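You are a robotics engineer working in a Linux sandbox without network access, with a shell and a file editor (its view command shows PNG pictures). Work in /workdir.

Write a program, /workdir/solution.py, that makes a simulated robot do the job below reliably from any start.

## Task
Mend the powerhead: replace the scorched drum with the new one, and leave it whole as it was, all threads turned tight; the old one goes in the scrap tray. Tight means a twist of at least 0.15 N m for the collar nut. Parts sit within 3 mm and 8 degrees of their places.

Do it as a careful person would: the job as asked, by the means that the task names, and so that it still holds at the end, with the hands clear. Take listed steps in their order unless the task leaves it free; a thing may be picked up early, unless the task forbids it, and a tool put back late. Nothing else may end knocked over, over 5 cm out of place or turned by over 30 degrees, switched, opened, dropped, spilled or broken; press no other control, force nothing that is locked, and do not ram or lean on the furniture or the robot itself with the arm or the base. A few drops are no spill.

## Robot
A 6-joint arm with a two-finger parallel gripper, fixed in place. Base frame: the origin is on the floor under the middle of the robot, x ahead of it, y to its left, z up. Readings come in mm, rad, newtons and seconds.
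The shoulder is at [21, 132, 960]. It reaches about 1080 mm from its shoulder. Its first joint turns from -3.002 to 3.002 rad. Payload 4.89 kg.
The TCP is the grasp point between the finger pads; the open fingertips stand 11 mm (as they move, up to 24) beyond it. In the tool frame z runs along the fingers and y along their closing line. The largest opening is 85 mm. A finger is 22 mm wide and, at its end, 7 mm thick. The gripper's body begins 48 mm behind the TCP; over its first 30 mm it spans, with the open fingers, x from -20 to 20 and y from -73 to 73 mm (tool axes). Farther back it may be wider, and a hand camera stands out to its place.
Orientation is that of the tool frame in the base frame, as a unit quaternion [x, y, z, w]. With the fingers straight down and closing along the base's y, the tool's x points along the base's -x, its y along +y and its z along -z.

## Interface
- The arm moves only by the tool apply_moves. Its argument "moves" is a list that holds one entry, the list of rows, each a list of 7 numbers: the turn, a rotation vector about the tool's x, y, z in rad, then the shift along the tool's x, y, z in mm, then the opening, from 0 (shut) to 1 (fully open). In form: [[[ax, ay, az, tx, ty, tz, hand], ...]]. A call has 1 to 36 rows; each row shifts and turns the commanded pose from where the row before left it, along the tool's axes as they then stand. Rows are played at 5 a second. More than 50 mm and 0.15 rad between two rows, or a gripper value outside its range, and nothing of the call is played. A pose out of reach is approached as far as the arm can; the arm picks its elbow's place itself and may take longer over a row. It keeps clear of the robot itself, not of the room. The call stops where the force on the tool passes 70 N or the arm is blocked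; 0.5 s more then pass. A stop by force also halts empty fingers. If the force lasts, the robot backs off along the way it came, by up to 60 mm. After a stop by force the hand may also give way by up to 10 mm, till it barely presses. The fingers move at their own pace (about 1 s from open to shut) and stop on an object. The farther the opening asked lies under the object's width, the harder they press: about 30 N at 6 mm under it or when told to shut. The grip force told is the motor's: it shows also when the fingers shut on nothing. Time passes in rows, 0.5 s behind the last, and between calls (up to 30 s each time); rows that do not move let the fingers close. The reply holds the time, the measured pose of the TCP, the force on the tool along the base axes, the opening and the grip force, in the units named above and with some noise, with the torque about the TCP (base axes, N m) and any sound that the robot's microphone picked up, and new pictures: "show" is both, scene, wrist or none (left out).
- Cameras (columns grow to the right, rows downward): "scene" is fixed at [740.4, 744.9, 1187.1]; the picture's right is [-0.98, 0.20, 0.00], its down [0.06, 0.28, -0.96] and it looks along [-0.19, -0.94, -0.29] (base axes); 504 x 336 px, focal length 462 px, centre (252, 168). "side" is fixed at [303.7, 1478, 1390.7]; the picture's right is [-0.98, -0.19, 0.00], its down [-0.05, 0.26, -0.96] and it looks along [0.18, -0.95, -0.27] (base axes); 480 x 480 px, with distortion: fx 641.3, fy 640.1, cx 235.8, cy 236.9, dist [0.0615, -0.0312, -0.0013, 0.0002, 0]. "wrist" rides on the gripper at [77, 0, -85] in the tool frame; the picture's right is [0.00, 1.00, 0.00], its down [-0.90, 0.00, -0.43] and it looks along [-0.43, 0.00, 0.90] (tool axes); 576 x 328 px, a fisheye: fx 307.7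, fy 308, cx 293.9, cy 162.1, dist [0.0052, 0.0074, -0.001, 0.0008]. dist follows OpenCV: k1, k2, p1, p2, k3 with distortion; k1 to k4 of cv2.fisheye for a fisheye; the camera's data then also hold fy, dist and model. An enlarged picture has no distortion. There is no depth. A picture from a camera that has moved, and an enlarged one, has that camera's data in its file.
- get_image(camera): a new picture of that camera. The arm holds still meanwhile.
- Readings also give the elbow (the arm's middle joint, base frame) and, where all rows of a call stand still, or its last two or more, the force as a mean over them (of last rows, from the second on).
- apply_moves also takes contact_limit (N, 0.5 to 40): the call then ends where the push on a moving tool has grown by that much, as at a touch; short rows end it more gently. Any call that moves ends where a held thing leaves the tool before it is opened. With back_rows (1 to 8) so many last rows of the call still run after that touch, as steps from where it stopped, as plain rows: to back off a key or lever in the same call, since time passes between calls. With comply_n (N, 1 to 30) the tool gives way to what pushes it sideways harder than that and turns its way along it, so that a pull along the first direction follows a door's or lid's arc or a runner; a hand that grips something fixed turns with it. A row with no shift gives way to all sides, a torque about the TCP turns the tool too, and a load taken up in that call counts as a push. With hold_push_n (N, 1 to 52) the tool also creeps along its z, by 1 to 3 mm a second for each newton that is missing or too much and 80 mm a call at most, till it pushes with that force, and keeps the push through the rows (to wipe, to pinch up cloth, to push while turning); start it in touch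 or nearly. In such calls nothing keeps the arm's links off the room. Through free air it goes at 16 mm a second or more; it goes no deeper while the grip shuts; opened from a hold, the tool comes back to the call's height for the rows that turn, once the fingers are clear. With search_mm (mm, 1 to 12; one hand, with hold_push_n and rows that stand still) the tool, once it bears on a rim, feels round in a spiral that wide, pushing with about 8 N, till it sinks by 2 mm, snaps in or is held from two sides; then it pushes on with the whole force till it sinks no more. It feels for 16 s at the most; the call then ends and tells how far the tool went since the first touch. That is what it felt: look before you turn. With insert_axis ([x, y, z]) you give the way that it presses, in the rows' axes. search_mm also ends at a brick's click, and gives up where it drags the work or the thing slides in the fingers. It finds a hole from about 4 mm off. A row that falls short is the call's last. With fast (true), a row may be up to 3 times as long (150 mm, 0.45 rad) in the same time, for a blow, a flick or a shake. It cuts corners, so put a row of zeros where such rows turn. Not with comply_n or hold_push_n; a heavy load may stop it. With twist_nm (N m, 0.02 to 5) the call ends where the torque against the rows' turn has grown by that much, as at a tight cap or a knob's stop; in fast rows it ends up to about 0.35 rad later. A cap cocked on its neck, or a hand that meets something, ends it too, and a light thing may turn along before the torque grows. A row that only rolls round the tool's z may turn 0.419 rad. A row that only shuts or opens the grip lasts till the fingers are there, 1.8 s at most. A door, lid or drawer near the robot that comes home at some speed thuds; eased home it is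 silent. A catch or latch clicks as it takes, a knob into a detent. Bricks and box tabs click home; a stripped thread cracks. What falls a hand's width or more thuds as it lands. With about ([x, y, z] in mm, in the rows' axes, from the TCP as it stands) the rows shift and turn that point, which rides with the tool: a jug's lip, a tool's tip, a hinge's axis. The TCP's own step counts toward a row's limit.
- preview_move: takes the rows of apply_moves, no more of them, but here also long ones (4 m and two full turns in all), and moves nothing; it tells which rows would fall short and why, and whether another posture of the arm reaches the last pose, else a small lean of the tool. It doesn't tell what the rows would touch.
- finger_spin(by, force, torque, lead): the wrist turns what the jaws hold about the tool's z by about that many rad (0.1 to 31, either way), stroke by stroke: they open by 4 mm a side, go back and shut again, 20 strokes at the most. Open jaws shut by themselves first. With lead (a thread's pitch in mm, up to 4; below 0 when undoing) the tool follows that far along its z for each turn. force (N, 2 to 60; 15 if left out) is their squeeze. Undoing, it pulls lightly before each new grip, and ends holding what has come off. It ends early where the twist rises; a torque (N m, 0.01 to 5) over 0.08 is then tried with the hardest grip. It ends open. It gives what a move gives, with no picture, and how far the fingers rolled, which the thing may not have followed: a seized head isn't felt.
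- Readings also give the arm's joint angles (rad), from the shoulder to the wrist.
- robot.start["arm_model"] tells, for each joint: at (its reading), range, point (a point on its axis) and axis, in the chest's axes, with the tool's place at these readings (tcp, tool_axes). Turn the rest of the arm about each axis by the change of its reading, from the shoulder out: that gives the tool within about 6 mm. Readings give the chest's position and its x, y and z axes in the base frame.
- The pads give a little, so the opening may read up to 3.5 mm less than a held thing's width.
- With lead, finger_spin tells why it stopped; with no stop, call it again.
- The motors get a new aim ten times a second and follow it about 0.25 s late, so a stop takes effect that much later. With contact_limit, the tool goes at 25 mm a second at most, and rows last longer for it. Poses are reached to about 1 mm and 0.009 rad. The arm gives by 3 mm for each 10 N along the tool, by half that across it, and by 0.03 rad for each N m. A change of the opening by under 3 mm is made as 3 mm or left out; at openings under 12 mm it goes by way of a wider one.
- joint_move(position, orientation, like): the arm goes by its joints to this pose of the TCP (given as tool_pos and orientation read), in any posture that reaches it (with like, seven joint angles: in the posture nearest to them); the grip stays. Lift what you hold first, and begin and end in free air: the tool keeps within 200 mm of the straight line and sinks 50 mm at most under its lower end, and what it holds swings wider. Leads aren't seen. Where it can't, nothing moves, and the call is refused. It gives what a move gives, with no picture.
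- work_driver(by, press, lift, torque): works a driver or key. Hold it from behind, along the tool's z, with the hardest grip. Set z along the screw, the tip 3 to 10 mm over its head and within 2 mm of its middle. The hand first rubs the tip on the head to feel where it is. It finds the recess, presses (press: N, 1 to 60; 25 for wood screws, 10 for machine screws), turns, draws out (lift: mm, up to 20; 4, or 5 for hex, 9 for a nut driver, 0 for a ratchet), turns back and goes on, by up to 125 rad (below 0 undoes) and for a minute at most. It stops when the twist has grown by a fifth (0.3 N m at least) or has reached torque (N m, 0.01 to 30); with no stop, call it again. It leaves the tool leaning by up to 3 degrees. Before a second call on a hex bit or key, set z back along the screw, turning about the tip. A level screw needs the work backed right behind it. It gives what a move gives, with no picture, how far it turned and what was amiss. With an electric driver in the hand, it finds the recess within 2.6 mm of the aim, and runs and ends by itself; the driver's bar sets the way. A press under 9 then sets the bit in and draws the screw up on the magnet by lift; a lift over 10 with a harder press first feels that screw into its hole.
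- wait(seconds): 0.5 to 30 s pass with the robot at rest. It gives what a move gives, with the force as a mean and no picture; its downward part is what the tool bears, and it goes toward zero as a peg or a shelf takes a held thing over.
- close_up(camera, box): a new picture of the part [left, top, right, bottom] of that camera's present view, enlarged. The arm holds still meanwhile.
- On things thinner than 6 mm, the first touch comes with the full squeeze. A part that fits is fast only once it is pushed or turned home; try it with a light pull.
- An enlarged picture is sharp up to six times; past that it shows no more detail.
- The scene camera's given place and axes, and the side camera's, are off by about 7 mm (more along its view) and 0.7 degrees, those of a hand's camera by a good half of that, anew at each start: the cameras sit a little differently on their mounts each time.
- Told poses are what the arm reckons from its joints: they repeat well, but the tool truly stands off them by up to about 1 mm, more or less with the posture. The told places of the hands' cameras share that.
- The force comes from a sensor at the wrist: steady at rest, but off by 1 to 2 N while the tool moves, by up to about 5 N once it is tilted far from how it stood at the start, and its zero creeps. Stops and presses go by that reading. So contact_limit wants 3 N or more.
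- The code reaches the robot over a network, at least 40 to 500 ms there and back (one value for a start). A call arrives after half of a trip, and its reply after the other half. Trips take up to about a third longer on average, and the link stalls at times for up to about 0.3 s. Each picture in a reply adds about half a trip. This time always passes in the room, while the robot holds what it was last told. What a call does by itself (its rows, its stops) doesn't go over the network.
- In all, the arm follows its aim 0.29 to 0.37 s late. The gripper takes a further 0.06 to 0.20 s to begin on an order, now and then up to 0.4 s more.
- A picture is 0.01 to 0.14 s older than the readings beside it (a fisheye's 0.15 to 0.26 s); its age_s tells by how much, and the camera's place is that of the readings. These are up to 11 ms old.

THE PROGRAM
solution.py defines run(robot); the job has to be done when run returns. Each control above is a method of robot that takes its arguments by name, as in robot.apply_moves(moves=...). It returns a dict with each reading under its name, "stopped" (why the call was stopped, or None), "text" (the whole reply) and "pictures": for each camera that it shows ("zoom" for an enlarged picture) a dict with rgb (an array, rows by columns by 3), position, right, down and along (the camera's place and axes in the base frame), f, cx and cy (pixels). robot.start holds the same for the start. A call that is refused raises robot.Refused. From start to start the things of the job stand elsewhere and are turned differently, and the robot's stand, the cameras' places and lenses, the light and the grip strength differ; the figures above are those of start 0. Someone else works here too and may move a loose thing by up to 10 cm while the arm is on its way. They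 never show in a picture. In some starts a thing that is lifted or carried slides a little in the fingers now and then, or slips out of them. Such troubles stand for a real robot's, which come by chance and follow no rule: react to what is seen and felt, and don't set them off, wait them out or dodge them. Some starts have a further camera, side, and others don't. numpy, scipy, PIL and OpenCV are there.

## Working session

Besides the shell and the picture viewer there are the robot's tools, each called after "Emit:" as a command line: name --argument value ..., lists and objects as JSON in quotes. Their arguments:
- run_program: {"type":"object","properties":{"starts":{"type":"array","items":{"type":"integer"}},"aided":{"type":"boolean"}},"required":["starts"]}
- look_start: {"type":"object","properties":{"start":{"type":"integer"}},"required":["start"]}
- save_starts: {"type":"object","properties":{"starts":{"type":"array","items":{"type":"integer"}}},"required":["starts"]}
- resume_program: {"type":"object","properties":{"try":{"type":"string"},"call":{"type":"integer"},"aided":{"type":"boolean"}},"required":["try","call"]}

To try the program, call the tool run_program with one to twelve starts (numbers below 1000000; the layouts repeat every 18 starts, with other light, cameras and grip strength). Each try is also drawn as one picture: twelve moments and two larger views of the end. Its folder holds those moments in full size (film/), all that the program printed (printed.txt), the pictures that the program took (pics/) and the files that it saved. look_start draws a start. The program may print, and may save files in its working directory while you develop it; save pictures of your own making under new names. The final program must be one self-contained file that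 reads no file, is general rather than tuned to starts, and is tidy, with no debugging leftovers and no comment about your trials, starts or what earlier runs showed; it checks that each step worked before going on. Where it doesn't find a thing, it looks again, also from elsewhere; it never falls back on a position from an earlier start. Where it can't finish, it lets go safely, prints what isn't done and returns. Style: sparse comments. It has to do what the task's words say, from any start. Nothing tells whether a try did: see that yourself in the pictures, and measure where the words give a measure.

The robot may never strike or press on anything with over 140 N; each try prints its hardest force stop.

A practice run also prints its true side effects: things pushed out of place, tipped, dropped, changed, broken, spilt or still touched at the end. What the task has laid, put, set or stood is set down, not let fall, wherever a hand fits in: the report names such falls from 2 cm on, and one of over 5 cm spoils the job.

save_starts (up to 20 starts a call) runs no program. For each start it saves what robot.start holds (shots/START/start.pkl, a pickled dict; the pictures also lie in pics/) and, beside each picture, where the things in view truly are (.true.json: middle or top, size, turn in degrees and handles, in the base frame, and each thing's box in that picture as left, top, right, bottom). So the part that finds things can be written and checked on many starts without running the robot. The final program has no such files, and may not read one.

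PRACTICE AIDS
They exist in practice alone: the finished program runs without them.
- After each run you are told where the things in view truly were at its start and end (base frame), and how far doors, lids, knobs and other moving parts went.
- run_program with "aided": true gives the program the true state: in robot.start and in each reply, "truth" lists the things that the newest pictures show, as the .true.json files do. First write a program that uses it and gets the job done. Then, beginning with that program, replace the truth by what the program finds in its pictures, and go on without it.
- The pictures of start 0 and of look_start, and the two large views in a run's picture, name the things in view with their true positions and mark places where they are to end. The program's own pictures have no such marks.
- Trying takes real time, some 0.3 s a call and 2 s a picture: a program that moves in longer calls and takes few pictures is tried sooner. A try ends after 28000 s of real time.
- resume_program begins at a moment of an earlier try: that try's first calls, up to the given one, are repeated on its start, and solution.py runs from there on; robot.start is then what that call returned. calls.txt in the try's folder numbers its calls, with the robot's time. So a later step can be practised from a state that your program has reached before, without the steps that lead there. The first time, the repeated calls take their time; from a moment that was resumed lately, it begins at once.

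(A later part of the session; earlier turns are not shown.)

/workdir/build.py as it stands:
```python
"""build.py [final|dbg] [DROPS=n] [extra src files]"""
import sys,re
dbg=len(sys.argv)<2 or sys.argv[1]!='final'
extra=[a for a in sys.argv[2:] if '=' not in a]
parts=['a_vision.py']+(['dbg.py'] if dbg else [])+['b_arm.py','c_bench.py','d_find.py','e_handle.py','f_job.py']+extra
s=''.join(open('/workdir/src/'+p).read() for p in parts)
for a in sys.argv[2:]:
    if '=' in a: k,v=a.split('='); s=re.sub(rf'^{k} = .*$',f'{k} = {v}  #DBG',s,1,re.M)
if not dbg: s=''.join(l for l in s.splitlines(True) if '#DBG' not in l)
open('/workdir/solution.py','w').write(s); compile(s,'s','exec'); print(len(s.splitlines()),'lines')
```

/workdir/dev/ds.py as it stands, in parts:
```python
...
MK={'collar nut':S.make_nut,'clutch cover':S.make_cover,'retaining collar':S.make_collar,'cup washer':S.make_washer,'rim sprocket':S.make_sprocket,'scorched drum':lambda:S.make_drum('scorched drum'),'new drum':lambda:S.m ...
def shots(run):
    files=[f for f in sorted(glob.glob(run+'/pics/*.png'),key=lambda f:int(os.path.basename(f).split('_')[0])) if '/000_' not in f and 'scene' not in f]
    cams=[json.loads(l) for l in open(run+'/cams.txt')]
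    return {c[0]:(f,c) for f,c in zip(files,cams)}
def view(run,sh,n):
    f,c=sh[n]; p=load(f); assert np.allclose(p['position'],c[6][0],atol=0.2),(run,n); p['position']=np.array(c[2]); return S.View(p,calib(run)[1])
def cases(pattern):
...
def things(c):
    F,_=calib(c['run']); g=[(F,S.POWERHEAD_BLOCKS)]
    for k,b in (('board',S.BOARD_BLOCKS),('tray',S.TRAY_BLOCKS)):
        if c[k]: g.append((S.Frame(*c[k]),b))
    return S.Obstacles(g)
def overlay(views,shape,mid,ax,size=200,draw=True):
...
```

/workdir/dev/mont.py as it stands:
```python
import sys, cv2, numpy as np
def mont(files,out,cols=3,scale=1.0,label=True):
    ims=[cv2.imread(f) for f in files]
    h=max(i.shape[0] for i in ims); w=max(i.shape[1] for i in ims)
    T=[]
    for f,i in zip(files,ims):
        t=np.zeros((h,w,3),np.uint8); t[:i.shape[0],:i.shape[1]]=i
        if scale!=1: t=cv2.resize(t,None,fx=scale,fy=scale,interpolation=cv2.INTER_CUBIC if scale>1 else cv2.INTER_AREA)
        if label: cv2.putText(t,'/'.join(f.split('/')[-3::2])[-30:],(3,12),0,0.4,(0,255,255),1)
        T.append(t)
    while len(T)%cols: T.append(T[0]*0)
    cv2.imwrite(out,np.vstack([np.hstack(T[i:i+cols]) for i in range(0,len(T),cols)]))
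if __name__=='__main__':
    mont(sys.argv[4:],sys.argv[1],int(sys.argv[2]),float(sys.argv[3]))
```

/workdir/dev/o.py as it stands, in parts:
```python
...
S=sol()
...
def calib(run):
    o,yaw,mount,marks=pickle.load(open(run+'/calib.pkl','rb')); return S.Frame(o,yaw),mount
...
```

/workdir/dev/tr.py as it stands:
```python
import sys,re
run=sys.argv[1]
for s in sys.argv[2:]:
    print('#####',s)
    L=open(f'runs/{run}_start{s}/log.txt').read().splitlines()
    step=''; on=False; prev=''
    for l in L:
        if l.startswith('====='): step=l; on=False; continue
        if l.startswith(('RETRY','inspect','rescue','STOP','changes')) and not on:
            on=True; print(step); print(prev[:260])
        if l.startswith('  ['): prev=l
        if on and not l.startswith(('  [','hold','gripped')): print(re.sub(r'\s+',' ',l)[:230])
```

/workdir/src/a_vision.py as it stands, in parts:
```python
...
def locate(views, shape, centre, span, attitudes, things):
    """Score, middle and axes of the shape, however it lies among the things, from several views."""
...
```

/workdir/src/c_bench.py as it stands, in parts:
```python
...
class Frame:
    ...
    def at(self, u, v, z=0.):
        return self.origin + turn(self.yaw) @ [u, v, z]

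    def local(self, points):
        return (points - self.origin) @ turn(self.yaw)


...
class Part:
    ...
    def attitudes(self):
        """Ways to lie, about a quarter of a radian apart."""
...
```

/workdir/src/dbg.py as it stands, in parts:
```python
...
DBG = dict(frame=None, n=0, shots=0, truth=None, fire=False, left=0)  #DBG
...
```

```bash
cd /workdir && sed -i 's/,s,1,re.M)/,s,count=1,flags=re.M)/' build.py; python3 dev/tr.py 021 0 1 3 10 | cut -c1-200; grep -h "^twist" runs/021_start*/log.txt runs/020_start*/log.txt
```

```text
##### 0
===== put the scorched drum in the tray
  [362] travel<step n=15  p=[-225.    87.6  111.9] d=[-0.1  0.1  0.1] yaw=135 f=[ 0.16 -0.04  0.08] tz=-0.01 w=0.0 FORCED: left the tool 
RETRY scorched drum a part slipped out of the fingers [-225. 87.6 111.9]
inspect scorched drum 38 at [-225.1 87.7 22.2] s=0.35 [-217.2 53.8 48.6] tilt 97 T[-111.6 67.3 15.2] y43 t173 z[717.0, 752.0]
changes (-270, -40, 240) [[-114.0, 75.0], [-66.0, 100.0], [-142.0, 29.0]]
inspect scorched drum 42 at [-148.4 33.3 72.7] s=0.43 [-112.9 65.9 26.9] tilt 175 T[-111.6 67.3 15.2] y43 t173 z[717.0, 752.0]
inspect scorched drum 45 at [-156.5 12.9 37.5] s=0.01 [-111.9 4.2 29.4] tilt 140 T[-111.6 67.3 15.2] y43 t173 z[717.0, 752.0]
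inspect scorched drum 48 at [-141.9 29.2 0. ] s=0.85 [-111.8 65.6 15.1] tilt 173 T[-111.6 67.3 15.2] y43 t173 z[717.0, 752.0]
blue 1.29
rescue scorched drum slant 180 w 5 cost 15.1 [-97.3 93.8 43.9] [191.32 -3.26 6.59 0. ]
turn up 180 0 [-320. -20. 0.] [89.97 0. -0. 0. ]
set down scorched drum off by -0.3
inspect scorched drum 51 at [-319.9 -19.2 13.3] s=0.61 [-320.6 -21. 12.1] tilt 168 T[-318.7 -19.7 14.2] y-58 t180 z[720.0, 747.0]
blue 1.36
rescue scorched drum slant 135 w 68 cost 8.1 [-322.6 -22.5 22.5] [ 82.05 -32.54 4.54 0. ]
turn up 90 45 [-320. -20. 0.] [89.97 45. -0.02 0. ]
set down scorched drum off by 1.7
RESCUE FAILED the scorched drum has toppled 0.0
inspect scorched drum 54 at [-320.4 -19.8 18.2] s=0.28 [-369.4 -44.3 5.2] tilt 174 T[-371. -43.8 7.2] y-84 t180 z[713.0, 740.0]
changes (-270, -40, 240) [[-371.0, -35.0], [-309.0, 111.0], [-177.0, 102.0], [-300.0, 164.0], [-308.0, 57.0], [-168.0, 155.0], [-178.0, 48.0], [-362.0, 18.0], [-384.0, -88.0], [-255.0, 49.0], [-258.0,
inspect scorched drum 58 at [-319.5 -17.7 0. ] s=0.03 [-370.5 -43.2 2.4] tilt 173 T[-371. -43.8 7.2] y-84 t180 z[713.0, 740.0]
inspect scorched drum 61 at [-357. 10.6 17.6] s=-0.01 [-369.7 -43. 2.7] tilt 171 T[-371. -43.8 7.2] y-84 t180 z[713.0, 740.0]
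inspect scorched drum 64 at [-365.3 -39.6 17.6] s=0.66 [-370.4 -45.7 19.2] tilt 176 T[-371. -43.8 7.2] y-84 t180 z[713.0, 740.0]
blue 1.3
rescue scorched drum slant 135 w 68 cost 8.4 [-361.6 -49.8 32.4] [200.58 17.15 -45.68 0. ]
turn up 90 45 [-320. -20. 0.] [89.97 45. -0.02 0. ]
set down scorched drum off by 0.9
set down scorched drum off by 0.1
spot scorched drum #65: [-320.5 -21.7 27.5] yaw=11.0 s=0.82 T[-320.1 -21.2 14.2] y-169 t0 z[720.0, 747.0]
RETRY scorched drum a part slipped out of the fingers [-224.9 87.7 111.7]
inspect scorched drum 69 at [-225.1 87.4 22.2] s=0.12 [-216.6 92.7 32.8] tilt 116 T[-284.8 19.9 29.2] y-176 t32 z[713.0, 786.0]
changes (-270, -40, 240) [[-290.0, 42.0], [-311.0, 92.0], [-177.0, 102.0], [-306.0, 146.0], [-180.0, 48.0], [-168.0, 155.0], [-236.0, 51.0], [-281.0, -11.0], [-343.0, 49.0], [-258.0, 101.0], [-356.0, 
inspect scorched drum 73 at [-258.6 86.3 22. ] s=0.05 [-226. 86. 41.] tilt 120 T[-284.8 19.9 29.2] y-176 t32 z[713.0, 786.0]
inspect scorched drum 76 at [-257.9 97.9 4.4] s=0.14 [-221.6 86.6 32.5] tilt 124 T[-284.8 19.9 29.2] y-176 t32 z[713.0, 786.0]
inspect scorched drum 79 at [-183.6 87.2 22. ] s=0.13 [-209.6 95.8 31.6] tilt 105 T[-284.8 19.9 29.2] y-176 t32 z[713.0, 786.0]
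inspect scorched drum 82 at [-178.5 98.8 4.4] s=0.22 [-196.6 100.8 45.3] tilt 85 T[-284.8 19.9 29.2] y-176 t32 z[713.0, 786.0]
inspect scorched drum 85 at [-256.2 126.1 39.6] s=0.22 [-246.7 158.1 54. ] tilt 80 T[-284.8 19.9 29.2] y-176 t32 z[713.0, 786.0]
inspect scorched drum 88 at [-239.5 36.8 28.6] s=0.78 [-285.4 19.3 29.2] tilt 31 T[-284.8 19.9 29.2] y-176 t32 z[713.0, 786.0]
blue 1.32
rescue scorched drum slant 0 w 21 cost -9.0 [-287.4 4.5 53.6] [149.35 -25. -19.09 0. ]
turn up 0 0 [-320. -20. 0.] [134.97 0. -0. 0. ]
set down scorched drum off by 0.1
spot scorched drum #89: [-320.8 -20.1 27.5] yaw=45.6 s=0.81 T[-320.8 -19. 14.2] y165 t0 z[720.0, 747.0]
RETRY scorched drum a part slipped out of the fingers [-240.5 69.9 82.4]
inspect scorched drum 93 at [-240.5 69.5 22.2] s=0.26 [-270.5 69.1 37.7] tilt 91 T[-296.8 5. 14.2] y166 t0 z[720.0, 748.0]
changes (-270, -40, 240) [[-298.0, 21.0], [-309.0, 111.0], [-177.0, 102.0], [-300.0, 164.0], [-333.0, 63.0], [-168.0, 155.0], [-178.0, 48.0], [-274.0, 70.0], [-289.0, -32.0], [-244.0, 24.0], [-258.0, 
inspect scorched drum 97 at [-274.4 67.4 4.4] s=0.28 [-291.9 59.8 35. ] tilt 87 T[-296.8 5. 14.2] y166 t0 z[720.0, 748.0]
inspect scorched drum 100 at [-273.9 45.1 44.1] s=0.67 [-296.4 4.3 14.1] tilt 1 T[-296.8 5. 14.2] y166 t0 z[720.0, 748.0]
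blue 1.37
spot scorched drum #101: [-296.4 4.7 27.5] yaw=-14.3 s=0.82 T[-296.8 5. 14.2] y166 t0 z[720.0, 748.0]
tray 7440.0 #103: [-263.2 94.9 28. ] yaw=217.4 s=0.42 T[-263.6 96.2 14.2] y-143 t0 z[720.0, 748.0]
tray 6464.0 #104: [-263.4 94.8 28. ] yaw=217.2 s=0.46 T[-263.6 96.2 14.2] y-143 t0 z[720.0, 748.0]
set down scorched drum off by -0.0
tray 10308.0 #105: [-263. 94.2 28. ] yaw=217.1 s=0.66 T[-263.6 96.2 14.2] y-143 t0 z[720.0, 748.0]
in tray #105: [-263.5 94.6 31.5] yaw=-9.8 s=0.60 T[-263.6 96.2 18.2] y165 t0 z[724.0, 751.0]
##### 1
===== put the scorched drum in the tray
  [412] travel<step n=12  p=[-180.    71.   114.2] d=[-45.   17.9  -2.6] yaw=135 f=[ 0.24  0.43 -0.39] tz=0.01 w=0.0 FORCED: left the tool 
RETRY scorched drum a part slipped out of the fingers [-180. 71. 114.2]
inspect scorched drum 38 at [-180.4 71.7 22.2] s=0.37 [-212. 53.4 56. ] tilt 92 T[-120.5 80.4 6.7] y-162 t180 z[713.0, 741.0]
changes (-120, -40, 240) [[-121.0, 99.0], [33.0, 62.0], [79.0, 90.0], [79.0, 34.0], [30.0, 8.0], [-150.0, 53.0], [-68.0, 90.0], [31.0, 116.0], [-108.0, 151.0], [-16.0, 38.0], [-175.0, 102.0]]
inspect scorched drum 42 at [-167.5 71.5 45.8] s=0.47 [-123.6 83. 25.1] tilt 171 T[-120.5 80.4 6.7] y-162 t180 z[713.0, 741.0]
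blue 1.28
rescue scorched drum slant 135 w 68 cost 9.0 [-127.4 83.8 42.1] [ 45.94 -36.87 39.61 0. ]
RESCUE FAILED the scorched drum was missed 0.0
inspect scorched drum 45 at [-123.6 83. 18.2] s=0.60 [-120.7 80.6 22.8] tilt 172 T[-120.5 80.4 6.7] y-162 t180 z[713.0, 741.0]
blue 1.28
rescue scorched drum slant -135 w 68 cost 8.9 [-133. 80.8 36. ] [214.52 -29.19 29.6 0. ]
RESCUE FAILED the scorched drum was missed 5.6
inspect scorched drum 48 at [-120.7 80.6 18.2] s=0.91 [-112.1 111.9 13.2] tilt 178 T[-111.9 111.5 13.7] y-152 t180 z[720.0, 747.0]
blue 1.33
rescue scorched drum slant 135 w 68 cost 8.4 [-116.8 111.4 22.7] [ 47.11 -34.52 30.06 0. ]
turn up 90 45 [-300. -40. 0.] [ 45.26 31.96 -31.68 0. ]
set down scorched drum off by 0.2
set down scorched drum off by -0.1
spot scorched drum #49: [-300. -39.8 27.5] yaw=176.4 s=0.77 T[-299.9 -39.7 13.7] y56 t0 z[720.0, 747.0]
RETRY scorched drum a part slipped out of the fingers [-236.7 68. 82.7]
inspect scorched drum 53 at [-236.7 67.7 22.2] s=0.33 [-219.5 53. 44. ] tilt 91 T[-280.7 -6.5 13.7] y55 t0 z[720.0, 748.0]
changes (-270, -40, 240) [[-281.0, 0.0], [-290.0, -53.0], [-289.0, 53.0], [-238.0, 33.0], [-333.0, -13.0], [-238.0, -34.0]]
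inspect scorched drum 57 at [-238. 33.4 0. ] s=0.42 [-218. 52.8 42.4] tilt 87 T[-280.7 -6.5 13.7] y55 t0 z[720.0, 748.0]
inspect scorched drum 60 at [-241.3 18.5 32.7] s=0.64 [-280.8 -7.5 13.4] tilt 2 T[-280.7 -6.5 13.7] y55 t0 z[720.0, 748.0]
blue 1.35
spot scorched drum #61: [-281.1 -7.5 27.5] yaw=55.7 s=0.76 T[-280.7 -6.5 13.7] y55 t0 z[720.0, 748.0]
tray 7384.0 #63: [-214.7 104. 28. ] yaw=135.0 s=0.37 T[-224.4 91.5 13.7] y-135 t0 z[720.0, 748.0]
tray 8880.0 #64: [-221.3 89.8 28. ] yaw=225.2 s=0.49 T[-224.4 91.5 13.7] y-135 t0 z[720.0, 748.0]
tray 7608.0 #65: [-215.1 100.1 28. ] yaw=315.1 s=0.40 T[-224.4 91.5 13.7] y-135 t0 z[720.0, 748.0]
tray 7872.0 #66: [-221.5 89.9 28. ] yaw=225.2 s=0.44 T[-224.4 91.5 13.7] y-135 t0 z[720.0, 748.0]
set down scorched drum off by -0.0
tray 10340.0 #67: [-225.4 89.3 28. ] yaw=225.3 s=0.68 T[-224.4 91.5 13.7] y-135 t0 z[720.0, 748.0]
in tray #67: [-222. 89.7 31.5] yaw=50.9 s=0.65 T[-220.9 90.8 17.7] y45 t0 z[724.0, 751.0]
===== fit the new drum
  [705] travel<bring_over n=9  p=[-121.1  -25.4  161.9] d=[121.8  24.2  13.3] yaw=134 f=[-0.01  0.33 -0.64] tz=-0.01 w=0.0 FORCED: left the tool 
RETRY new drum a part slipped out of the fingers [-121.1 -25.4 161.9]
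inspect new drum 73 at [-121.3 -24.5 18.2] s=0.01 [-116.1 6.7 23.8] tilt 153 T[-184.7 -35.3 13.7] y42 t0 z[720.0, 747.0]
changes (-120, -40, 240) [[-222.0, 101.0], [33.0, 62.0], [-174.0, -18.0], [79.0, 90.0], [-227.0, -38.0], [79.0, 34.0], [30.0, 8.0], [-221.0, 155.0], [-231.0, 48.0], [-180.0, 67.0], [-185.0, -71.0], [-
inspect new drum 77 at [-133.5 -53.9 0. ] s=0.45 [-184.7 -36.1 12.9] tilt 2 T[-184.7 -35.3 13.7] y42 t0 z[720.0, 747.0]
blue 0.92
spot new drum #78: [-184.6 -35.6 27.5] yaw=102.1 s=0.67 T[-184.7 -35.3 13.7] y42 t0 z[720.0, 747.0]
inhand new drum 0.28 #80: [ 0.2 -0.5 159.7] yaw=104.9 s=0.45 T[ 0.8 -0.7 145.7] y44 t0 z[852.0, 880.0]
lowered new drum short 0.5 xy [ -0.2 0.1 -11.8] [ 0.4 -0.2 0.3]
fitted new drum 0.93 #81: [ 0.2 0.5 114. ] yaw=105.1 s=0.54 T[ 0.8 0.7 100.7] y44 t0 z[807.0, 834.0]
##### 3
===== fit the new drum
  [398] travel<bring_over n=15  p=[-52.3 -23.7 181.9] d=[52.4 23.3 -6.4] yaw=129 f=[ 0.   0.2 -0.2] tz=0.01 w=0.0 stopped in row 10: the held thing left the tool; 
RETRY new drum a part slipped out of the fingers [-52.3 -23.7 181.9]
inspect new drum 43 at [-52.5 -23.7 103.2] s=0.12 [-12.2 -10.7 116.9] tilt 168 T[-297.6 -37.1 14.2] y101 t0 z[720.0, 748.0]
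changes (-120, -40, 240) [[-248.0, 63.0], [-299.0, -33.0], [26.0, 45.0], [-194.0, -64.0], [64.0, 84.0], [-268.0, 14.0], [79.0, 32.0], [-239.0, 116.0], [-215.0, 20.0], [11.0, 97.0], [42.0, -7.0], [-290
inspect new drum 47 at [-25.1 -13.1 116.7] s=-0.07 [ 0.2 1.4 97.2] tilt 176 T[-297.6 -37.1 14.2] y101 t0 z[720.0, 748.0]
inspect new drum 50 at [-17.3 -4.3 99.1] s=-0.06 [ 0.5 1. 97.8] tilt 176 T[-297.6 -37.1 14.2] y101 t0 z[720.0, 748.0]
inspect new drum 53 at [-14.8 -2.8 141. ] s=0.09 [ -2.5 -2.8 122.9] tilt 6 T[-297.6 -37.1 14.2] y101 t0 z[720.0, 748.0]
inspect new drum 56 at [-36.7 17.6 121.2] s=0.00 [ -1.5 1.7 105.6] tilt 167 T[-297.6 -37.1 14.2] y101 t0 z[720.0, 748.0]
inspect new drum 59 at [-11. -43.7 107.9] s=-0.01 [ 0.8 0.3 97.3] tilt 177 T[-297.6 -37.1 14.2] y101 t0 z[720.0, 748.0]
inspect new drum 62 at [ -0.2 -36.2 85.9] s=0.01 [ 1.2 -0.2 97.2] tilt 175 T[-297.6 -37.1 14.2] y101 t0 z[720.0, 748.0]
inspect new drum 65 at [ 8.5 -21.5 116.7] s=0.12 [ -0.8 -4. 119.6] tilt 13 T[-297.6 -37.1 14.2] y101 t0 z[720.0, 748.0]
inspect new drum 68 at [-23.6 39.2 88.1] s=-0.13 [-0.6 4.4 98.4] tilt 166 T[-297.6 -37.1 14.2] y101 t0 z[720.0, 748.0]
inspect new drum 71 at [ 19.1 -13.4 99.1] s=-0.02 [ 1.1 0.3 101.4] tilt 175 T[-297.6 -37.1 14.2] y101 t0 z[720.0, 748.0]
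inspect new drum 74 at [ 17.6 1.2 138.8] s=0.16 [ 2.3 -4.5 119.4] tilt 179 T[-297.6 -37.1 14.2] y101 t0 z[720.0, 748.0]
inspect new drum 77 at [ 8.5 22.9 99.1] s=-0.12 [ 1.4 3.3 96.5] tilt 169 T[-297.6 -37.1 14.2] y101 t0 z[720.0, 748.0]
inspect new drum 80 at [ -2.4 41.7 123.4] s=-0.01 [ 2.2 -1.9 111.2] tilt 170 T[-297.6 -37.1 14.2] y101 t0 z[720.0, 748.0]
inspect new drum 83 at [-170.1 -19.9 17.6] s=0.00 [-200.2 23.1 39.7] tilt 87 T[-297.6 -37.1 14.2] y101 t0 z[720.0, 748.0]
inspect new drum 86 at [-173. -14.4 0. ] s=-0.03 [-181. -65.5 28. ] tilt 105 T[-297.6 -37.1 14.2] y101 t0 z[720.0, 748.0]
inspect new drum 89 at [55.6 34.5 85.9] s=0.25 [43.5 96.8 93.6] tilt 64 T[-297.6 -37.1 14.2] y101 t0 z[720.0, 748.0]
inspect new drum 92 at [22.7 76. 79.3] s=0.20 [ 36.1 103.1 90.7] tilt 73 T[-297.6 -37.1 14.2] y101 t0 z[720.0, 748.0]
inspect new drum 95 at [-189.9 -66.8 17.6] s=0.27 [-206.1 -106.6 31.4] tilt 85 T[-297.6 -37.1 14.2] y101 t0 z[720.0, 748.0]
inspect new drum 98 at [-194. -63.9 0. ] s=0.27 [-207.8 -105.9 32.6] tilt 84 T[-297.6 -37.1 14.2] y101 t0 z[720.0, 748.0]
inspect new drum 101 at [-201.8 1.4 44.1] s=0.02 [-193.9 55.3 33. ] tilt 94 T[-297.6 -37.1 14.2] y101 t0 z[720.0, 748.0]
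inspect new drum 104 at [-185.9 54.3 44.1] s=0.41 [-246.7 56.6 16.9] tilt 3 T[-297.6 -37.1 14.2] y101 t0 z[720.0, 748.0]
inspect new drum 107 at [-189.6 63.7 28.6] s=0.43 [-246.8 56.6 16.5] tilt 2 T[-297.6 -37.1 14.2] y101 t0 z[720.0, 748.0]
inspect new drum 110 at [-213.4 18.1 4.4] s=0.98 [-246.6 56.6 16.9] tilt 2 T[-297.6 -37.1 14.2] y101 t0 z[720.0, 748.0]
blue 1.3
inspect new drum 113 at [-198.1 -117.1 17.6] s=0.19 [-180.3 -124. 34.7] tilt 78 T[-297.6 -37.1 14.2] y101 t0 z[720.0, 748.0]
inspect new drum 116 at [-202.6 -117. 0. ] s=0.12 [-245.6 -132.2 32.1] tilt 99 T[-297.6 -37.1 14.2] y101 t0 z[720.0, 748.0]
inspect new drum 119 at [-239.4 -46.1 17.6] s=0.37 [-296.9 -36.9 12.7] tilt 3 T[-297.6 -37.1 14.2] y101 t0 z[720.0, 748.0]
inspect new drum 122 at [-230.2 38.8 44.1] s=0.60 [-246.9 56.4 16.6] tilt 3 T[-297.6 -37.1 14.2] y101 t0 z[720.0, 748.0]
blue 1.29
inspect new drum 125 at [-246.2 -42.1 0. ] s=0.62 [-297.1 -36.9 13. ] tilt 2 T[-297.6 -37.1 14.2] y101 t0 z[720.0, 748.0]
blue 0.85
spot new drum #126: [-296.7 -37.5 27.5] yaw=40.7 s=0.55 T[-297.6 -37.1 14.2] y101 t0 z[720.0, 748.0]
RETRY new drum a part slipped out of the fingers [-210.1 -27.3 97.6]
inspect new drum 130 at [-210. -27.3 18.2] s=0.16 [-234. -25.1 40.2] tilt 104 T[-304.7 -41.4 14.2] y101 t0 z[720.0, 747.0]
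changes (-270, -40, 240) [[-246.0, 65.0], [-304.0, -33.0], [-196.0, -67.0], [-271.0, 17.0], [-238.0, 118.0], [-217.0, 18.0], [-195.0, 82.0], [-289.0, 98.0], [-326.0, 17.0], [-174.0, -17.0], [-186.0, -
inspect new drum 134 at [-179.5 -22.7 17.6] s=0.06 [-224. -12.9 46.5] tilt 72 T[-304.7 -41.4 14.2] y101 t0 z[720.0, 747.0]
inspect new drum 137 at [-223.6 0.6 41.9] s=0.61 [-246.6 56.5 16.7] tilt 3 T[-304.7 -41.4 14.2] y101 t0 z[720.0, 747.0]
blue 1.3
inspect new drum 140 at [-174.5 -17.3 0. ] s=-0.06 [-181.1 16.9 26.9] tilt 109 T[-304.7 -41.4 14.2] y101 t0 z[720.0, 747.0]
inspect new drum 143 at [-250.4 -33.5 0. ] s=0.47 [-304.2 -40.8 12.6] tilt 2 T[-304.7 -41.4 14.2] y101 t0 z[720.0, 747.0]
blue 0.85
spot new drum #144: [-304.2 -41.5 27.5] yaw=40.4 s=0.58 T[-304.7 -41.4 14.2] y101 t0 z[720.0, 747.0]
inhand new drum 0.54 #146: [ -0.4 0.7 159.6] yaw=44.5 s=0.37 T[ -0.8 0.8 146.2] y105 t0 z[852.0, 880.0]
SLID new drum -0.60 #146: [ -0.2 0.8 159. ] yaw=44.5 s=0.40 T[ -0.8 0.8 146.2] y105 t0 z[852.0, 880.0]
lowered new drum short 0.6 xy [ -0.2 0.3 -11.7] [-0.3 0.3 0.2]
fitted new drum 0.77 #147: [ -0.3 0.1 114. ] yaw=44.5 s=0.52 T[ -0.1 0.1 101.2] y105 t0 z[807.0, 834.0]
##### 10
===== put the scorched drum in the tray
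  [376] travel<step n=12  p=[-179.8   67.1  113.6] d=[-44.9  17.5  -2. ] yaw=134 f=[ 0.09 -0.17 -0.1 ] tz=-0.02 w=0.0 FORCED: left the tool 
RETRY scorched drum a part slipped out of the fingers [-179.8 67.1 113.6]
inspect scorched drum 38 at [-180.1 67.5 22.2] s=0.42 [-121.1 86.2 8.9] tilt 175 T[-120.7 87.9 8. ] y-33 t180 z[714.0, 741.0]
changes (-120, -40, 240) [[-117.0, 99.0], [36.0, 37.0], [61.0, 85.0], [90.0, 38.0], [7.0, 84.0], [114.0, 92.0], [-156.0, 62.0], [66.0, 139.0], [64.0, -9.0], [-93.0, 147.0], [-169.0, 114.0], [-64.0, 90
inspect scorched drum 42 at [-162.9 82. 44.2] s=0.53 [-121.2 86.5 19.3] tilt 177 T[-120.7 87.9 8. ] y-33 t180 z[714.0, 741.0]
blue 1.24
rescue scorched drum slant -135 w 68 cost 8.4 [-128.1 87.6 30.9] [210.92 -26.16 38.39 0. ]
turn up 90 -45 [-300. -20. 0.] [ 89.63 -45. 0.29 0. ]
set down scorched drum off by 1.4
set down scorched drum off by 0.0
spot scorched drum #43: [-297.9 -20. 27.5] yaw=151.7 s=0.73 T[-297.5 -20. 14. ] y152 t0 z[720.0, 747.0]
tray 7396.0 #45: [-227. 87. 28.] yaw=224.3 s=0.46 T[-226.1 87.9 14. ] y-135 t0 z[720.0, 748.0]
set down scorched drum off by -0.1
tray 9680.0 #46: [-225.6 86. 28. ] yaw=224.2 s=0.66 T[-226.1 87.9 14. ] y-135 t0 z[720.0, 748.0]
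in tray #46: [-225.6 86.3 31.5] yaw=164.8 s=0.59 T[-226.8 87.2 18. ] y165 t0 z[724.0, 751.0]
===== fit the new drum
  [521] travel<bring_over n=10  p=[-45.3 -10.8 180.2] d=[45.9 10.1 -5.7] yaw=124 f=[ 0.58  0.13 -0.32] tz=0.02 w=0.0 FORCED: left the tool 
RETRY new drum a part slipped out of the fingers [-45.3 -10.8 180.2]
inspect new drum 52 at [-45.7 -10.6 103.2] s=-0.02 [ -0.1 -0.3 101.6] tilt 164 T[-152.9 -79.9 14. ] y-152 t180 z[720.0, 747.0]
changes (-120, -40, 240) [[-226.0, 97.0], [-142.0, -76.0], [37.0, 38.0], [62.0, 86.0], [-168.0, -26.0], [91.0, 39.0], [-217.0, 150.0], [-196.0, -72.0], [-114.0, -30.0], [8.0, 85.0], [115.0, 91.0], [-2
inspect new drum 56 at [-55.3 -22.4 121.6] s=0.15 [-12.5 -11.4 118.7] tilt 169 T[-152.9 -79.9 14. ] y-152 t180 z[720.0, 747.0]
inspect new drum 59 at [-39.9 7.8 121.6] s=0.10 [ -4.6 -0.7 106.4] tilt 172 T[-152.9 -79.9 14. ] y-152 t180 z[720.0, 747.0]
inspect new drum 62 at [-19.2 -19.4 117.2] s=-0.00 [ 1.9 -0.6 99.7] tilt 163 T[-152.9 -79.9 14. ] y-152 t180 z[720.0, 747.0]
inspect new drum 65 at [-15.7 -2.7 139.3] s=0.03 [ -1.4 -0.3 103.3] tilt 165 T[-152.9 -79.9 14. ] y-152 t180 z[720.0, 747.0]
inspect new drum 68 at [-10.7 -10.7 99.5] s=-0.04 [ 0.2 0.7 98.7] tilt 174 T[-152.9 -79.9 14. ] y-152 t180 z[720.0, 747.0]
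inspect new drum 71 at [-25.2 31.6 84. ] s=0.19 [ 0.6 1. 104.9] tilt 173 T[-152.9 -79.9 14. ] y-152 t180 z[720.0, 747.0]
inspect new drum 74 at [ 13.8 -1.3 141.5] s=0.13 [ 1.8 0.5 103.1] tilt 175 T[-152.9 -79.9 14. ] y-152 t180 z[720.0, 747.0]
inspect new drum 77 at [ 4.9 -45.6 106.1] s=-0.03 [ 0.6 -1.6 95.5] tilt 167 T[-152.9 -79.9 14. ] y-152 t180 z[720.0, 747.0]
inspect new drum 80 at [ 15.5 -18.6 117.2] s=0.03 [ 1.6 -0.5 100.6] tilt 163 T[-152.9 -79.9 14. ] y-152 t180 z[720.0, 747.0]
inspect new drum 83 at [ 6.4 22.7 99.5] s=-0.43 [ 2.3 4.2 92.4] tilt 11 T[-152.9 -79.9 14. ] y-152 t180 z[720.0, 747.0]
inspect new drum 86 at [ -4.6 40.9 123.8] s=0.13 [ -3.2 0.1 112.6] tilt 169 T[-152.9 -79.9 14. ] y-152 t180 z[720.0, 747.0]
inspect new drum 89 at [ 17.4 -37.9 84. ] s=0.04 [-0.5 -1.2 97.7] tilt 176 T[-152.9 -79.9 14. ] y-152 t180 z[720.0, 747.0]
inspect new drum 92 at [-114.5 -30. 0. ] s=-0.30 [-106.9 4.6 36.3] tilt 174 T[-152.9 -79.9 14. ] y-152 t180 z[720.0, 747.0]
inspect new drum 95 at [26.9 -9.9 99.5] s=-0.03 [ 1.7 0.2 96.8] tilt 171 T[-152.9 -79.9 14. ] y-152 t180 z[720.0, 747.0]
inspect new drum 98 at [-115.9 -49.5 68.5] s=-0.17 [-107. -0.8 59.2] tilt 176 T[-152.9 -79.9 14. ] y-152 t180 z[720.0, 747.0]
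inspect new drum 101 at [20.5 76.3 79.6] s=-0.14 [ 32.7 59.8 100.8] tilt 88 T[-152.9 -79.9 14. ] y-152 t180 z[720.0, 747.0]
inspect new drum 104 at [55.1 36.1 84. ] s=-0.04 [ 16.8 51.8 125.4] tilt 82 T[-152.9 -79.9 14. ] y-152 t180 z[720.0, 747.0]
inspect new drum 107 at [-142.5 -76.2 0. ] s=0.40 [-154.1 -78.9 14.1] tilt 154 T[-152.9 -79.9 14. ] y-152 t180 z[720.0, 747.0]
inspect new drum 110 at [-165.9 -31.2 17.7] s=0.49 [-153.6 -80. 20.1] tilt 8 T[-152.9 -79.9 14. ] y-152 t180 z[720.0, 747.0]
blue 0.9
spot new drum #111: [-155.6 -91.6 33.7] yaw=53.7 s=0.14 T[-152.9 -79.9 14. ] y-152 t180 z[720.0, 747.0]
rescue new drum slant 0 w 21 cost -9.0 [-153.4 -81.9 48.5] [115.06 0. -0. 0. ]
RESCUE FAILED the new drum was missed 0.0
inspect new drum 114 at [-153.4 -81.9 18.2] s=0.71 [-153. -81.1 14.3] tilt 176 T[-152.9 -79.9 14. ] y-152 t180 z[720.0, 747.0]
blue 0.87
rescue new drum slant 135 w 68 cost 8.2 [-154.8 -84.6 24.2] [107.92 -39.38 -12.73 0. ]
turn up 90 45 [-220. -40. 0.] [134.63 32.03 31.61 -0. ]
set down new drum off by 0.8
set down new drum off by 0.1
spot new drum #115: [-219.6 -41. 27.5] yaw=93.9 s=0.71 T[-219.6 -40.7 14. ] y-146 t0 z[720.0, 747.0]
inhand new drum 0.24 #117: [ 0. -0.8 161.1] yaw=104.4 s=0.46 T[ 0.8 -1.1 147. ] y-134 t0 z[853.0, 881.0]
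lowered new drum short 0.5 xy [ -0.4 0. -11.8] [ 0.4 0.4 -1.7]
fitted new drum 0.56 #118: [ -0.2 -0.3 114. ] yaw=106.0 s=0.59 T[ 0.1 -0.4 101. ] y-134 t0 z[807.0, 834.0]
twist 0.29 idle -0.01 18.8 19.2 29.8
twist 0.35 idle -0.04 19.2 19.2 30.3
twist 0.35 idle 0.0 18.9 19.2 42.4
twist 0.29 idle 0.0 18.9 19.2 42.9
twist 0.3 idle 0.01 18.9 19.2 34.7
twist 0.32 idle 0.0 18.9 19.2 34.8
twist 0.32 idle 0.06 18.7 19.0 45.5
twist 0.31 idle 0.06 18.7 19.0 44.7
twist 0.32 idle -0.02 18.7 19.3 36.9
twist 0.3 idle -0.02 18.7 19.3 36.9
twist 0.3 idle -0.01 18.8 19.2 34.7
twist 0.38 idle -0.01 18.8 19.2 34.5
twist 0.32 idle -0.01 18.9 19.2 39.3
twist 0.39 idle 0.0 18.9 19.2 39.3
twist 0.33 idle 0.02 18.7 19.2 34.7
twist 0.32 idle 0.02 18.7 19.2 33.8
twist 0.31 idle 0.03 18.9 19.2 44.9
twist 0.29 idle 0.01 19.2 19.2 29.1
twist 0.29 idle -0.01 18.9 19.2 27.9
twist 0.31 idle -0.01 19.2 19.2 41.9
twist 0.34 idle -0.03 18.8 19.2 41.8
```

```bash
cd /workdir && python3 - <<'EOF'
import sys; sys.path.insert(0,'/workdir/dev')
from ds import *
for run in sorted(glob.glob('runs/02[01]_start*')):
    sh=shots(run); F,_=calib(run); prev=None; out=[]
    for k in sorted(sh):
        for t in sh[k][1][3] or []:
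            if t['name']=='scrap tray' and 'centre' in t:
                c=F.local(np.array(t['centre']))
                if prev is None or np.linalg.norm(c-prev)>2.5: out.append((k,c[:2].round().tolist(),t['yaw'])); prev=c
    print(run,out)
EOF
grep -n "tray" runs/021_start0/log.txt | cut -c1-150 | head -20; python3 dev/mont.py /tmp/m.png 3 0.6 $(ls runs/021_start0/pics/*wrist.png | tail -14 | head -6)
```

```text
runs/020_start12 [(2, [-225.0, 92.0], -135.0)]
runs/020_start13 [(2, [-225.0, 90.0], -135.0)]
runs/020_start14 [(2, [-226.0, 89.0], -135.0)]
runs/020_start15 [(2, [-226.0, 89.0], -135.0)]
runs/020_start16 [(2, [-225.0, 91.0], -135.0)]
runs/020_start2 [(2, [-225.0, 90.0], -135.0)]
runs/020_start4 [(2, [-226.0, 90.0], -135.0)]
runs/020_start5 [(2, [-224.0, 91.0], -135.0)]
runs/020_start6 [(2, [-225.0, 90.0], -135.0)]
runs/020_start7 [(2, [-227.0, 89.0], -135.0)]
runs/020_start8 [(2, [-224.0, 90.0], -135.0)]
runs/020_start9 [(2, [-225.0, 90.0], -135.0)]
runs/021_start0 [(2, [-225.0, 90.0], -135.0), (49, [-263.0, 96.0], -143.0)]
runs/021_start1 [(2, [-224.0, 92.0], -135.0)]
runs/021_start10 [(2, [-225.0, 89.0], -135.0)]
runs/021_start3 [(2, [-246.0, 57.0], -52.0)]
1:===== find the powerhead, the tray and the new drum
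29:tray 12900.0 #14: [-225.3   87.7   28. ] yaw=225.1 s=0.70 T[-224.7   89.9   14.2] y-135 t0 z[720.0, 748.0]
162:===== put the scorched drum in the tray
368:tray 7440.0 #103: [-263.2   94.9   28. ] yaw=217.4 s=0.42 T[-263.6   96.2   14.2] y-143 t0 z[720.0, 748.0]
370:tray 6464.0 #104: [-263.4   94.8   28. ] yaw=217.2 s=0.46 T[-263.6   96.2   14.2] y-143 t0 z[720.0, 748.0]
377:tray 10308.0 #105: [-263.    94.2   28. ] yaw=217.1 s=0.66 T[-263.6   96.2   14.2] y-143 t0 z[720.0, 748.0]
378:in tray #105: [-263.5   94.6   31.5] yaw=-9.8 s=0.60 T[-263.6   96.2   18.2] y165 t0 z[724.0, 751.0]
594:===== check the scrap tray
596:tray 10264.0 #137: [-263.5   94.1   28. ] yaw=217.1 s=0.66 T[-263.6   96.2   14.2] y-143 t0 z[720.0, 748.0]
597:in tray #137: [-263.9   94.7   31.5] yaw=-18.6 s=0.60 T[-263.6   96.2   18.2] y165 t0 z[724.0, 751.0]
```

View /tmp/m.png

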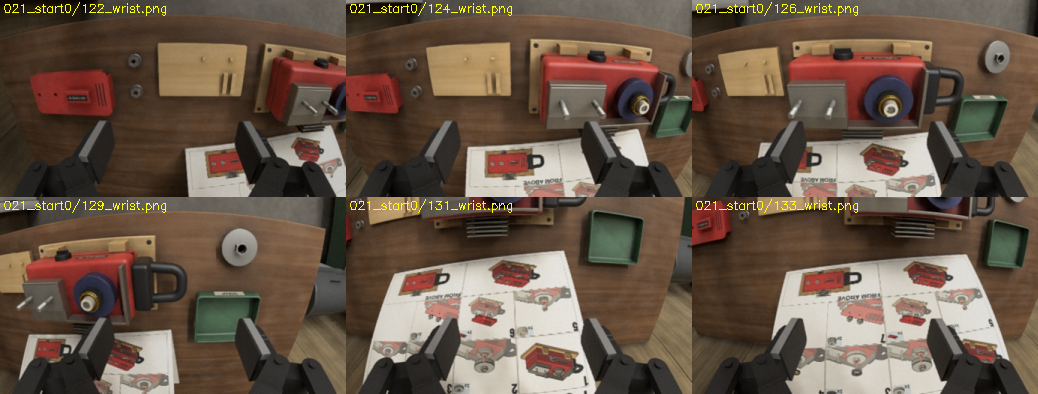

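```bash
cd /workdir && awk '/^inspect scorched drum 48/{f=1} f{print; n++} n>24{exit}' runs/021_start0/log.txt | cut -c1-170
```

```text
inspect scorched drum 48 at [-141.9   29.2    0. ] s=0.85 [-111.8   65.6   15.1] tilt 173 T[-111.6   67.3   15.2] y43 t173 z[717.0, 752.0]
blue 1.29
rescue scorched drum slant 180 w 5 cost 15.1 [-97.3  93.8  43.9] [191.32  -3.26   6.59   0.  ]
  [424] travel<rescue n=12  p=[-102.7   95.5   88.3] d=[0.  0.2 0.2] yaw=191 f=[ 0.   -0.34  0.05] tz=-0.02 w=17.3  
  [427] rescue<take n=11 [5.0] p=[-98.   94.1  46.7] d=[ 0.4 -0.1  0.1] yaw=191 f=[-0.4 -0.1  0.5] tz=0.0 w=17.3  
  [428] rescue<take n=3 [4.0] p=[-97.1  93.8  44.3] d=[-0.2  0.  -0.4] yaw=191 f=[-0.5 -0.3  0.6] tz=-0.02 w=17.3  
  [430] fingers<shut_on n=2  p=[-97.1  93.8  44.1] d=[-0.2  0.  -0.2] yaw=191 f=[-0.12 -0.05  0.6 ] tz=-0.02 w=5.1  
hold [-0.07 32.66 41.77] 5.1
  [431] lift_out<rescue n=1 [12.0] p=[-96.9  93.9  47.7] d=[-0.4 -0.1  0.2] yaw=191 f=[-0.3  0.4 -1.5] tz=0.0 w=5.1  
  [434] lift_out<rescue n=12 [12.0] p=[-152.6   93.6   48.9] d=[-0.7  0.2 -1. ] yaw=191 f=[-1.  -0.9 -1.8] tz=-0.01 w=5.1  
  [437] lift_out<rescue n=13 [12.0] p=[-152.7   94.2  112.5] d=[-0.6 -0.4 -0.8] yaw=191 f=[-0.4 -0.2 -1.9] tz=-0.02 w=5.1  
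turn up 180 0 [-320.  -20.    0.] [89.97  0.   -0.    0.  ]
  [442] travel<touch_down n=18  p=[-297.   -42.4   55.1] d=[ 0.  -0.7 -1.3] yaw=90 f=[ 0.07 -0.19 -1.29] tz=0.01 w=5.1  
  [444] touch_down<turn_up n=7 [4.0] p=[-297.1  -42.4   41.5] d=[ 0.1 -0.7 -4.7] yaw=90 f=[ 0.2 -0.4 -0.2] tz=-0.01 w=5.1 stopped in row 7: the force on the tool changed 
set down scorched drum off by -0.3
  [445] fingers<withdraw n=2  p=[-297.1  -42.4   41.5] d=[0. 0. 0.] yaw=90 f=[-0.04 -0.28  0.37] tz=-0.01 w=16.7  
  [446] withdraw<let_go n=3  p=[-296.9  -42.2   69.8] d=[-0.2 -0.1 -0.3] yaw=90 f=[-0.19 -0.06  0.05] tz=-0.03 w=16.7  
  [450] travel<views_of n=11  p=[-384.6   30.3  129.4] d=[-0.3  0.5 -0.5] yaw=135 f=[ 0.11 -0.14 -0.36] tz=-0.02 w=85.1  
  [453] travel<views_of n=7  p=[-319.8  -49.6  128.8] d=[-0.1  0.4  0.1] yaw=135 f=[-0.11 -0.04 -0.28] tz=-0.02 w=85.1  
  [455] travel<views_of n=7  p=[-254.5   31.1  129.1] d=[-0.4 -0.3 -0.2] yaw=135 f=[-0.03 -0.3  -0.13] tz=-0.03 w=85.1  
inspect scorched drum 51 at [-319.9  -19.2   13.3] s=0.61 [-320.6  -21.    12.1] tilt 168 T[-318.7  -19.7   14.2] y-58 t180 z[720.0, 747.0]
blue 1.36
rescue scorched drum slant 135 w 68 cost 8.1 [-322.6  -22.5   22.5] [ 82.05 -32.54   4.54   0.  ]
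  [467] travel<rescue n=22  p=[-342.3  -37.    60. ] d=[ 0.2 -0.3  0.3] yaw=82 f=[ 0.03 -0.46  0.22] tz=0.02 w=80.4  
  [470] rescue<take n=11 [5.0] p=[-323.9  -23.5   24.9] d=[0.  0.  0.1] yaw=82 f=[-0.5  0.2  0. ] tz=0.04 w=80.4  
```

```bash
cd /workdir && cat > dev/t7.py <<'EOF'
import sys,time; sys.path.insert(0,'/workdir/dev')
from ds import *
ims=[]
want=[a.split(':') for a in sys.argv[1:]]
for r,n in want:
    c=[c for c in cases('runs/'+r) if c['n']==int(n)][0]
    sh=shots(c['run']); F,_=calib(c['run']); n=c['n']; V=[view(c['run'],sh,k) for k in (n-2,n-1,n)]
    P=MK[c['name']]()
    s,mid,ax=S.locate(V,P.shape,F.at(*c['place']),30+P.shape.size/4,P.attitudes(),things(c))
    print(c['run'],n,c['name'],round(s,2),F.local(mid),round(np.degrees(np.arccos(ax[2,2]))),c['true'],S.DBG['alts'],flush=True)
    ims.append(np.hstack([overlay(V,P.shape,mid,ax,200),overlay(V,P.shape,mid,ax,200,False)]))
cv2.imwrite('/tmp/m.png',np.vstack(ims))
EOF
python3 dev/t7.py 021_start0:51 021_start0:64 021_start10:114 021_start3:125
```

```text
runs/021_start0 51 scorched drum 0.84 [-319.2  -21.    14.5] 174 (array([-318.7,  -19.7,   14.2]), 180) [(np.float64(0.84), 174)]
runs/021_start0 64 scorched drum 0.66 [-370.4  -45.7   19.2] 176 (array([-371. ,  -43.8,    7.2]), 180) [(np.float64(0.66), 176), (np.float64(0.22), 7)]
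runs/021_start10 114 new drum 0.71 [-153.   -81.1   14.3] 176 (array([-152.9,  -79.9,   14. ]), 180) [(np.float64(0.71), 176)]
runs/021_start3 125 new drum 0.64 [-297.   -36.9   13. ] 2 (array([-297.6,  -37.1,   14.2]), 0) [(np.float64(0.64), 2), (np.float64(0.32), 178)]
```

View /tmp/m.png

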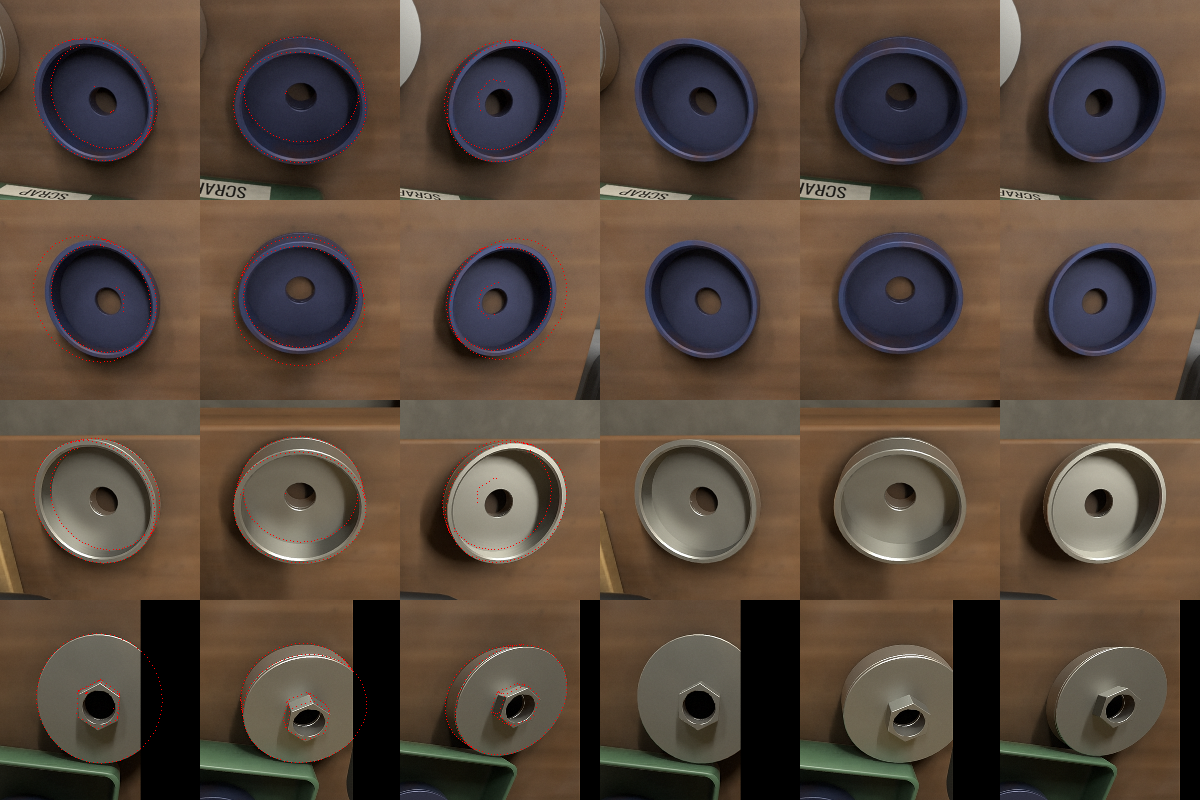

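```bash
cd /workdir && python3 - <<'EOF'
import sys; sys.path.insert(0,'/workdir/dev')
from ds import *
from collections import Counter
for k,mk in MK.items():
    P=mk(); e=P.shape.edges; e=e[abs(e[:,5])<1e-6]
    c=Counter((round(float(z),1)) for z in e[:,2])
    print(k,{z:(n,round(float(np.hypot(*e[abs(e[:,2]-z)<.06][:,:2].T).min()),1),round(float(np.hypot(*e[abs(e[:,2]-z)<.06][:,:2].T).max()),1)) for z,n in c.items()})
EOF
```

```text
collar nut {0.0: (78, 9.5, 10.8), -11.5: (174, 9.5, 12.0), -13.0: (96, 11.9, 12.0)}
clutch cover {0.0: (24, 13.4, 27.8), -14.0: (110, 13.4, 136.1), -40.0: (86, 46.0, 136.1), -0.3: (18, 6.0, 23.2), -14.3: (48, 38.4, 58.8), -20.0: (48, 58.7, 115.7)}
retaining collar {0.0: (96, 8.9, 9.0), -11.0: (96, 8.9, 9.0)}
cup washer {0.0: (96, 14.9, 14.9), -5.5: (96, 14.9, 14.9), -3.5: (96, 13.4, 13.4)}
rim sprocket {0.0: (96, 17.9, 17.9), -9.0: (96, 17.9, 17.9)}
scorched drum {0.0: (30, 10.5, 11.6), -10.0: (126, 10.5, 33.9), -27.5: (96, 33.7, 33.9), -13.0: (96, 30.8, 30.9)}
new drum {0.0: (30, 10.5, 11.6), -10.0: (126, 10.5, 33.9), -27.5: (96, 33.7, 33.9), -13.0: (96, 30.8, 30.9)}
```

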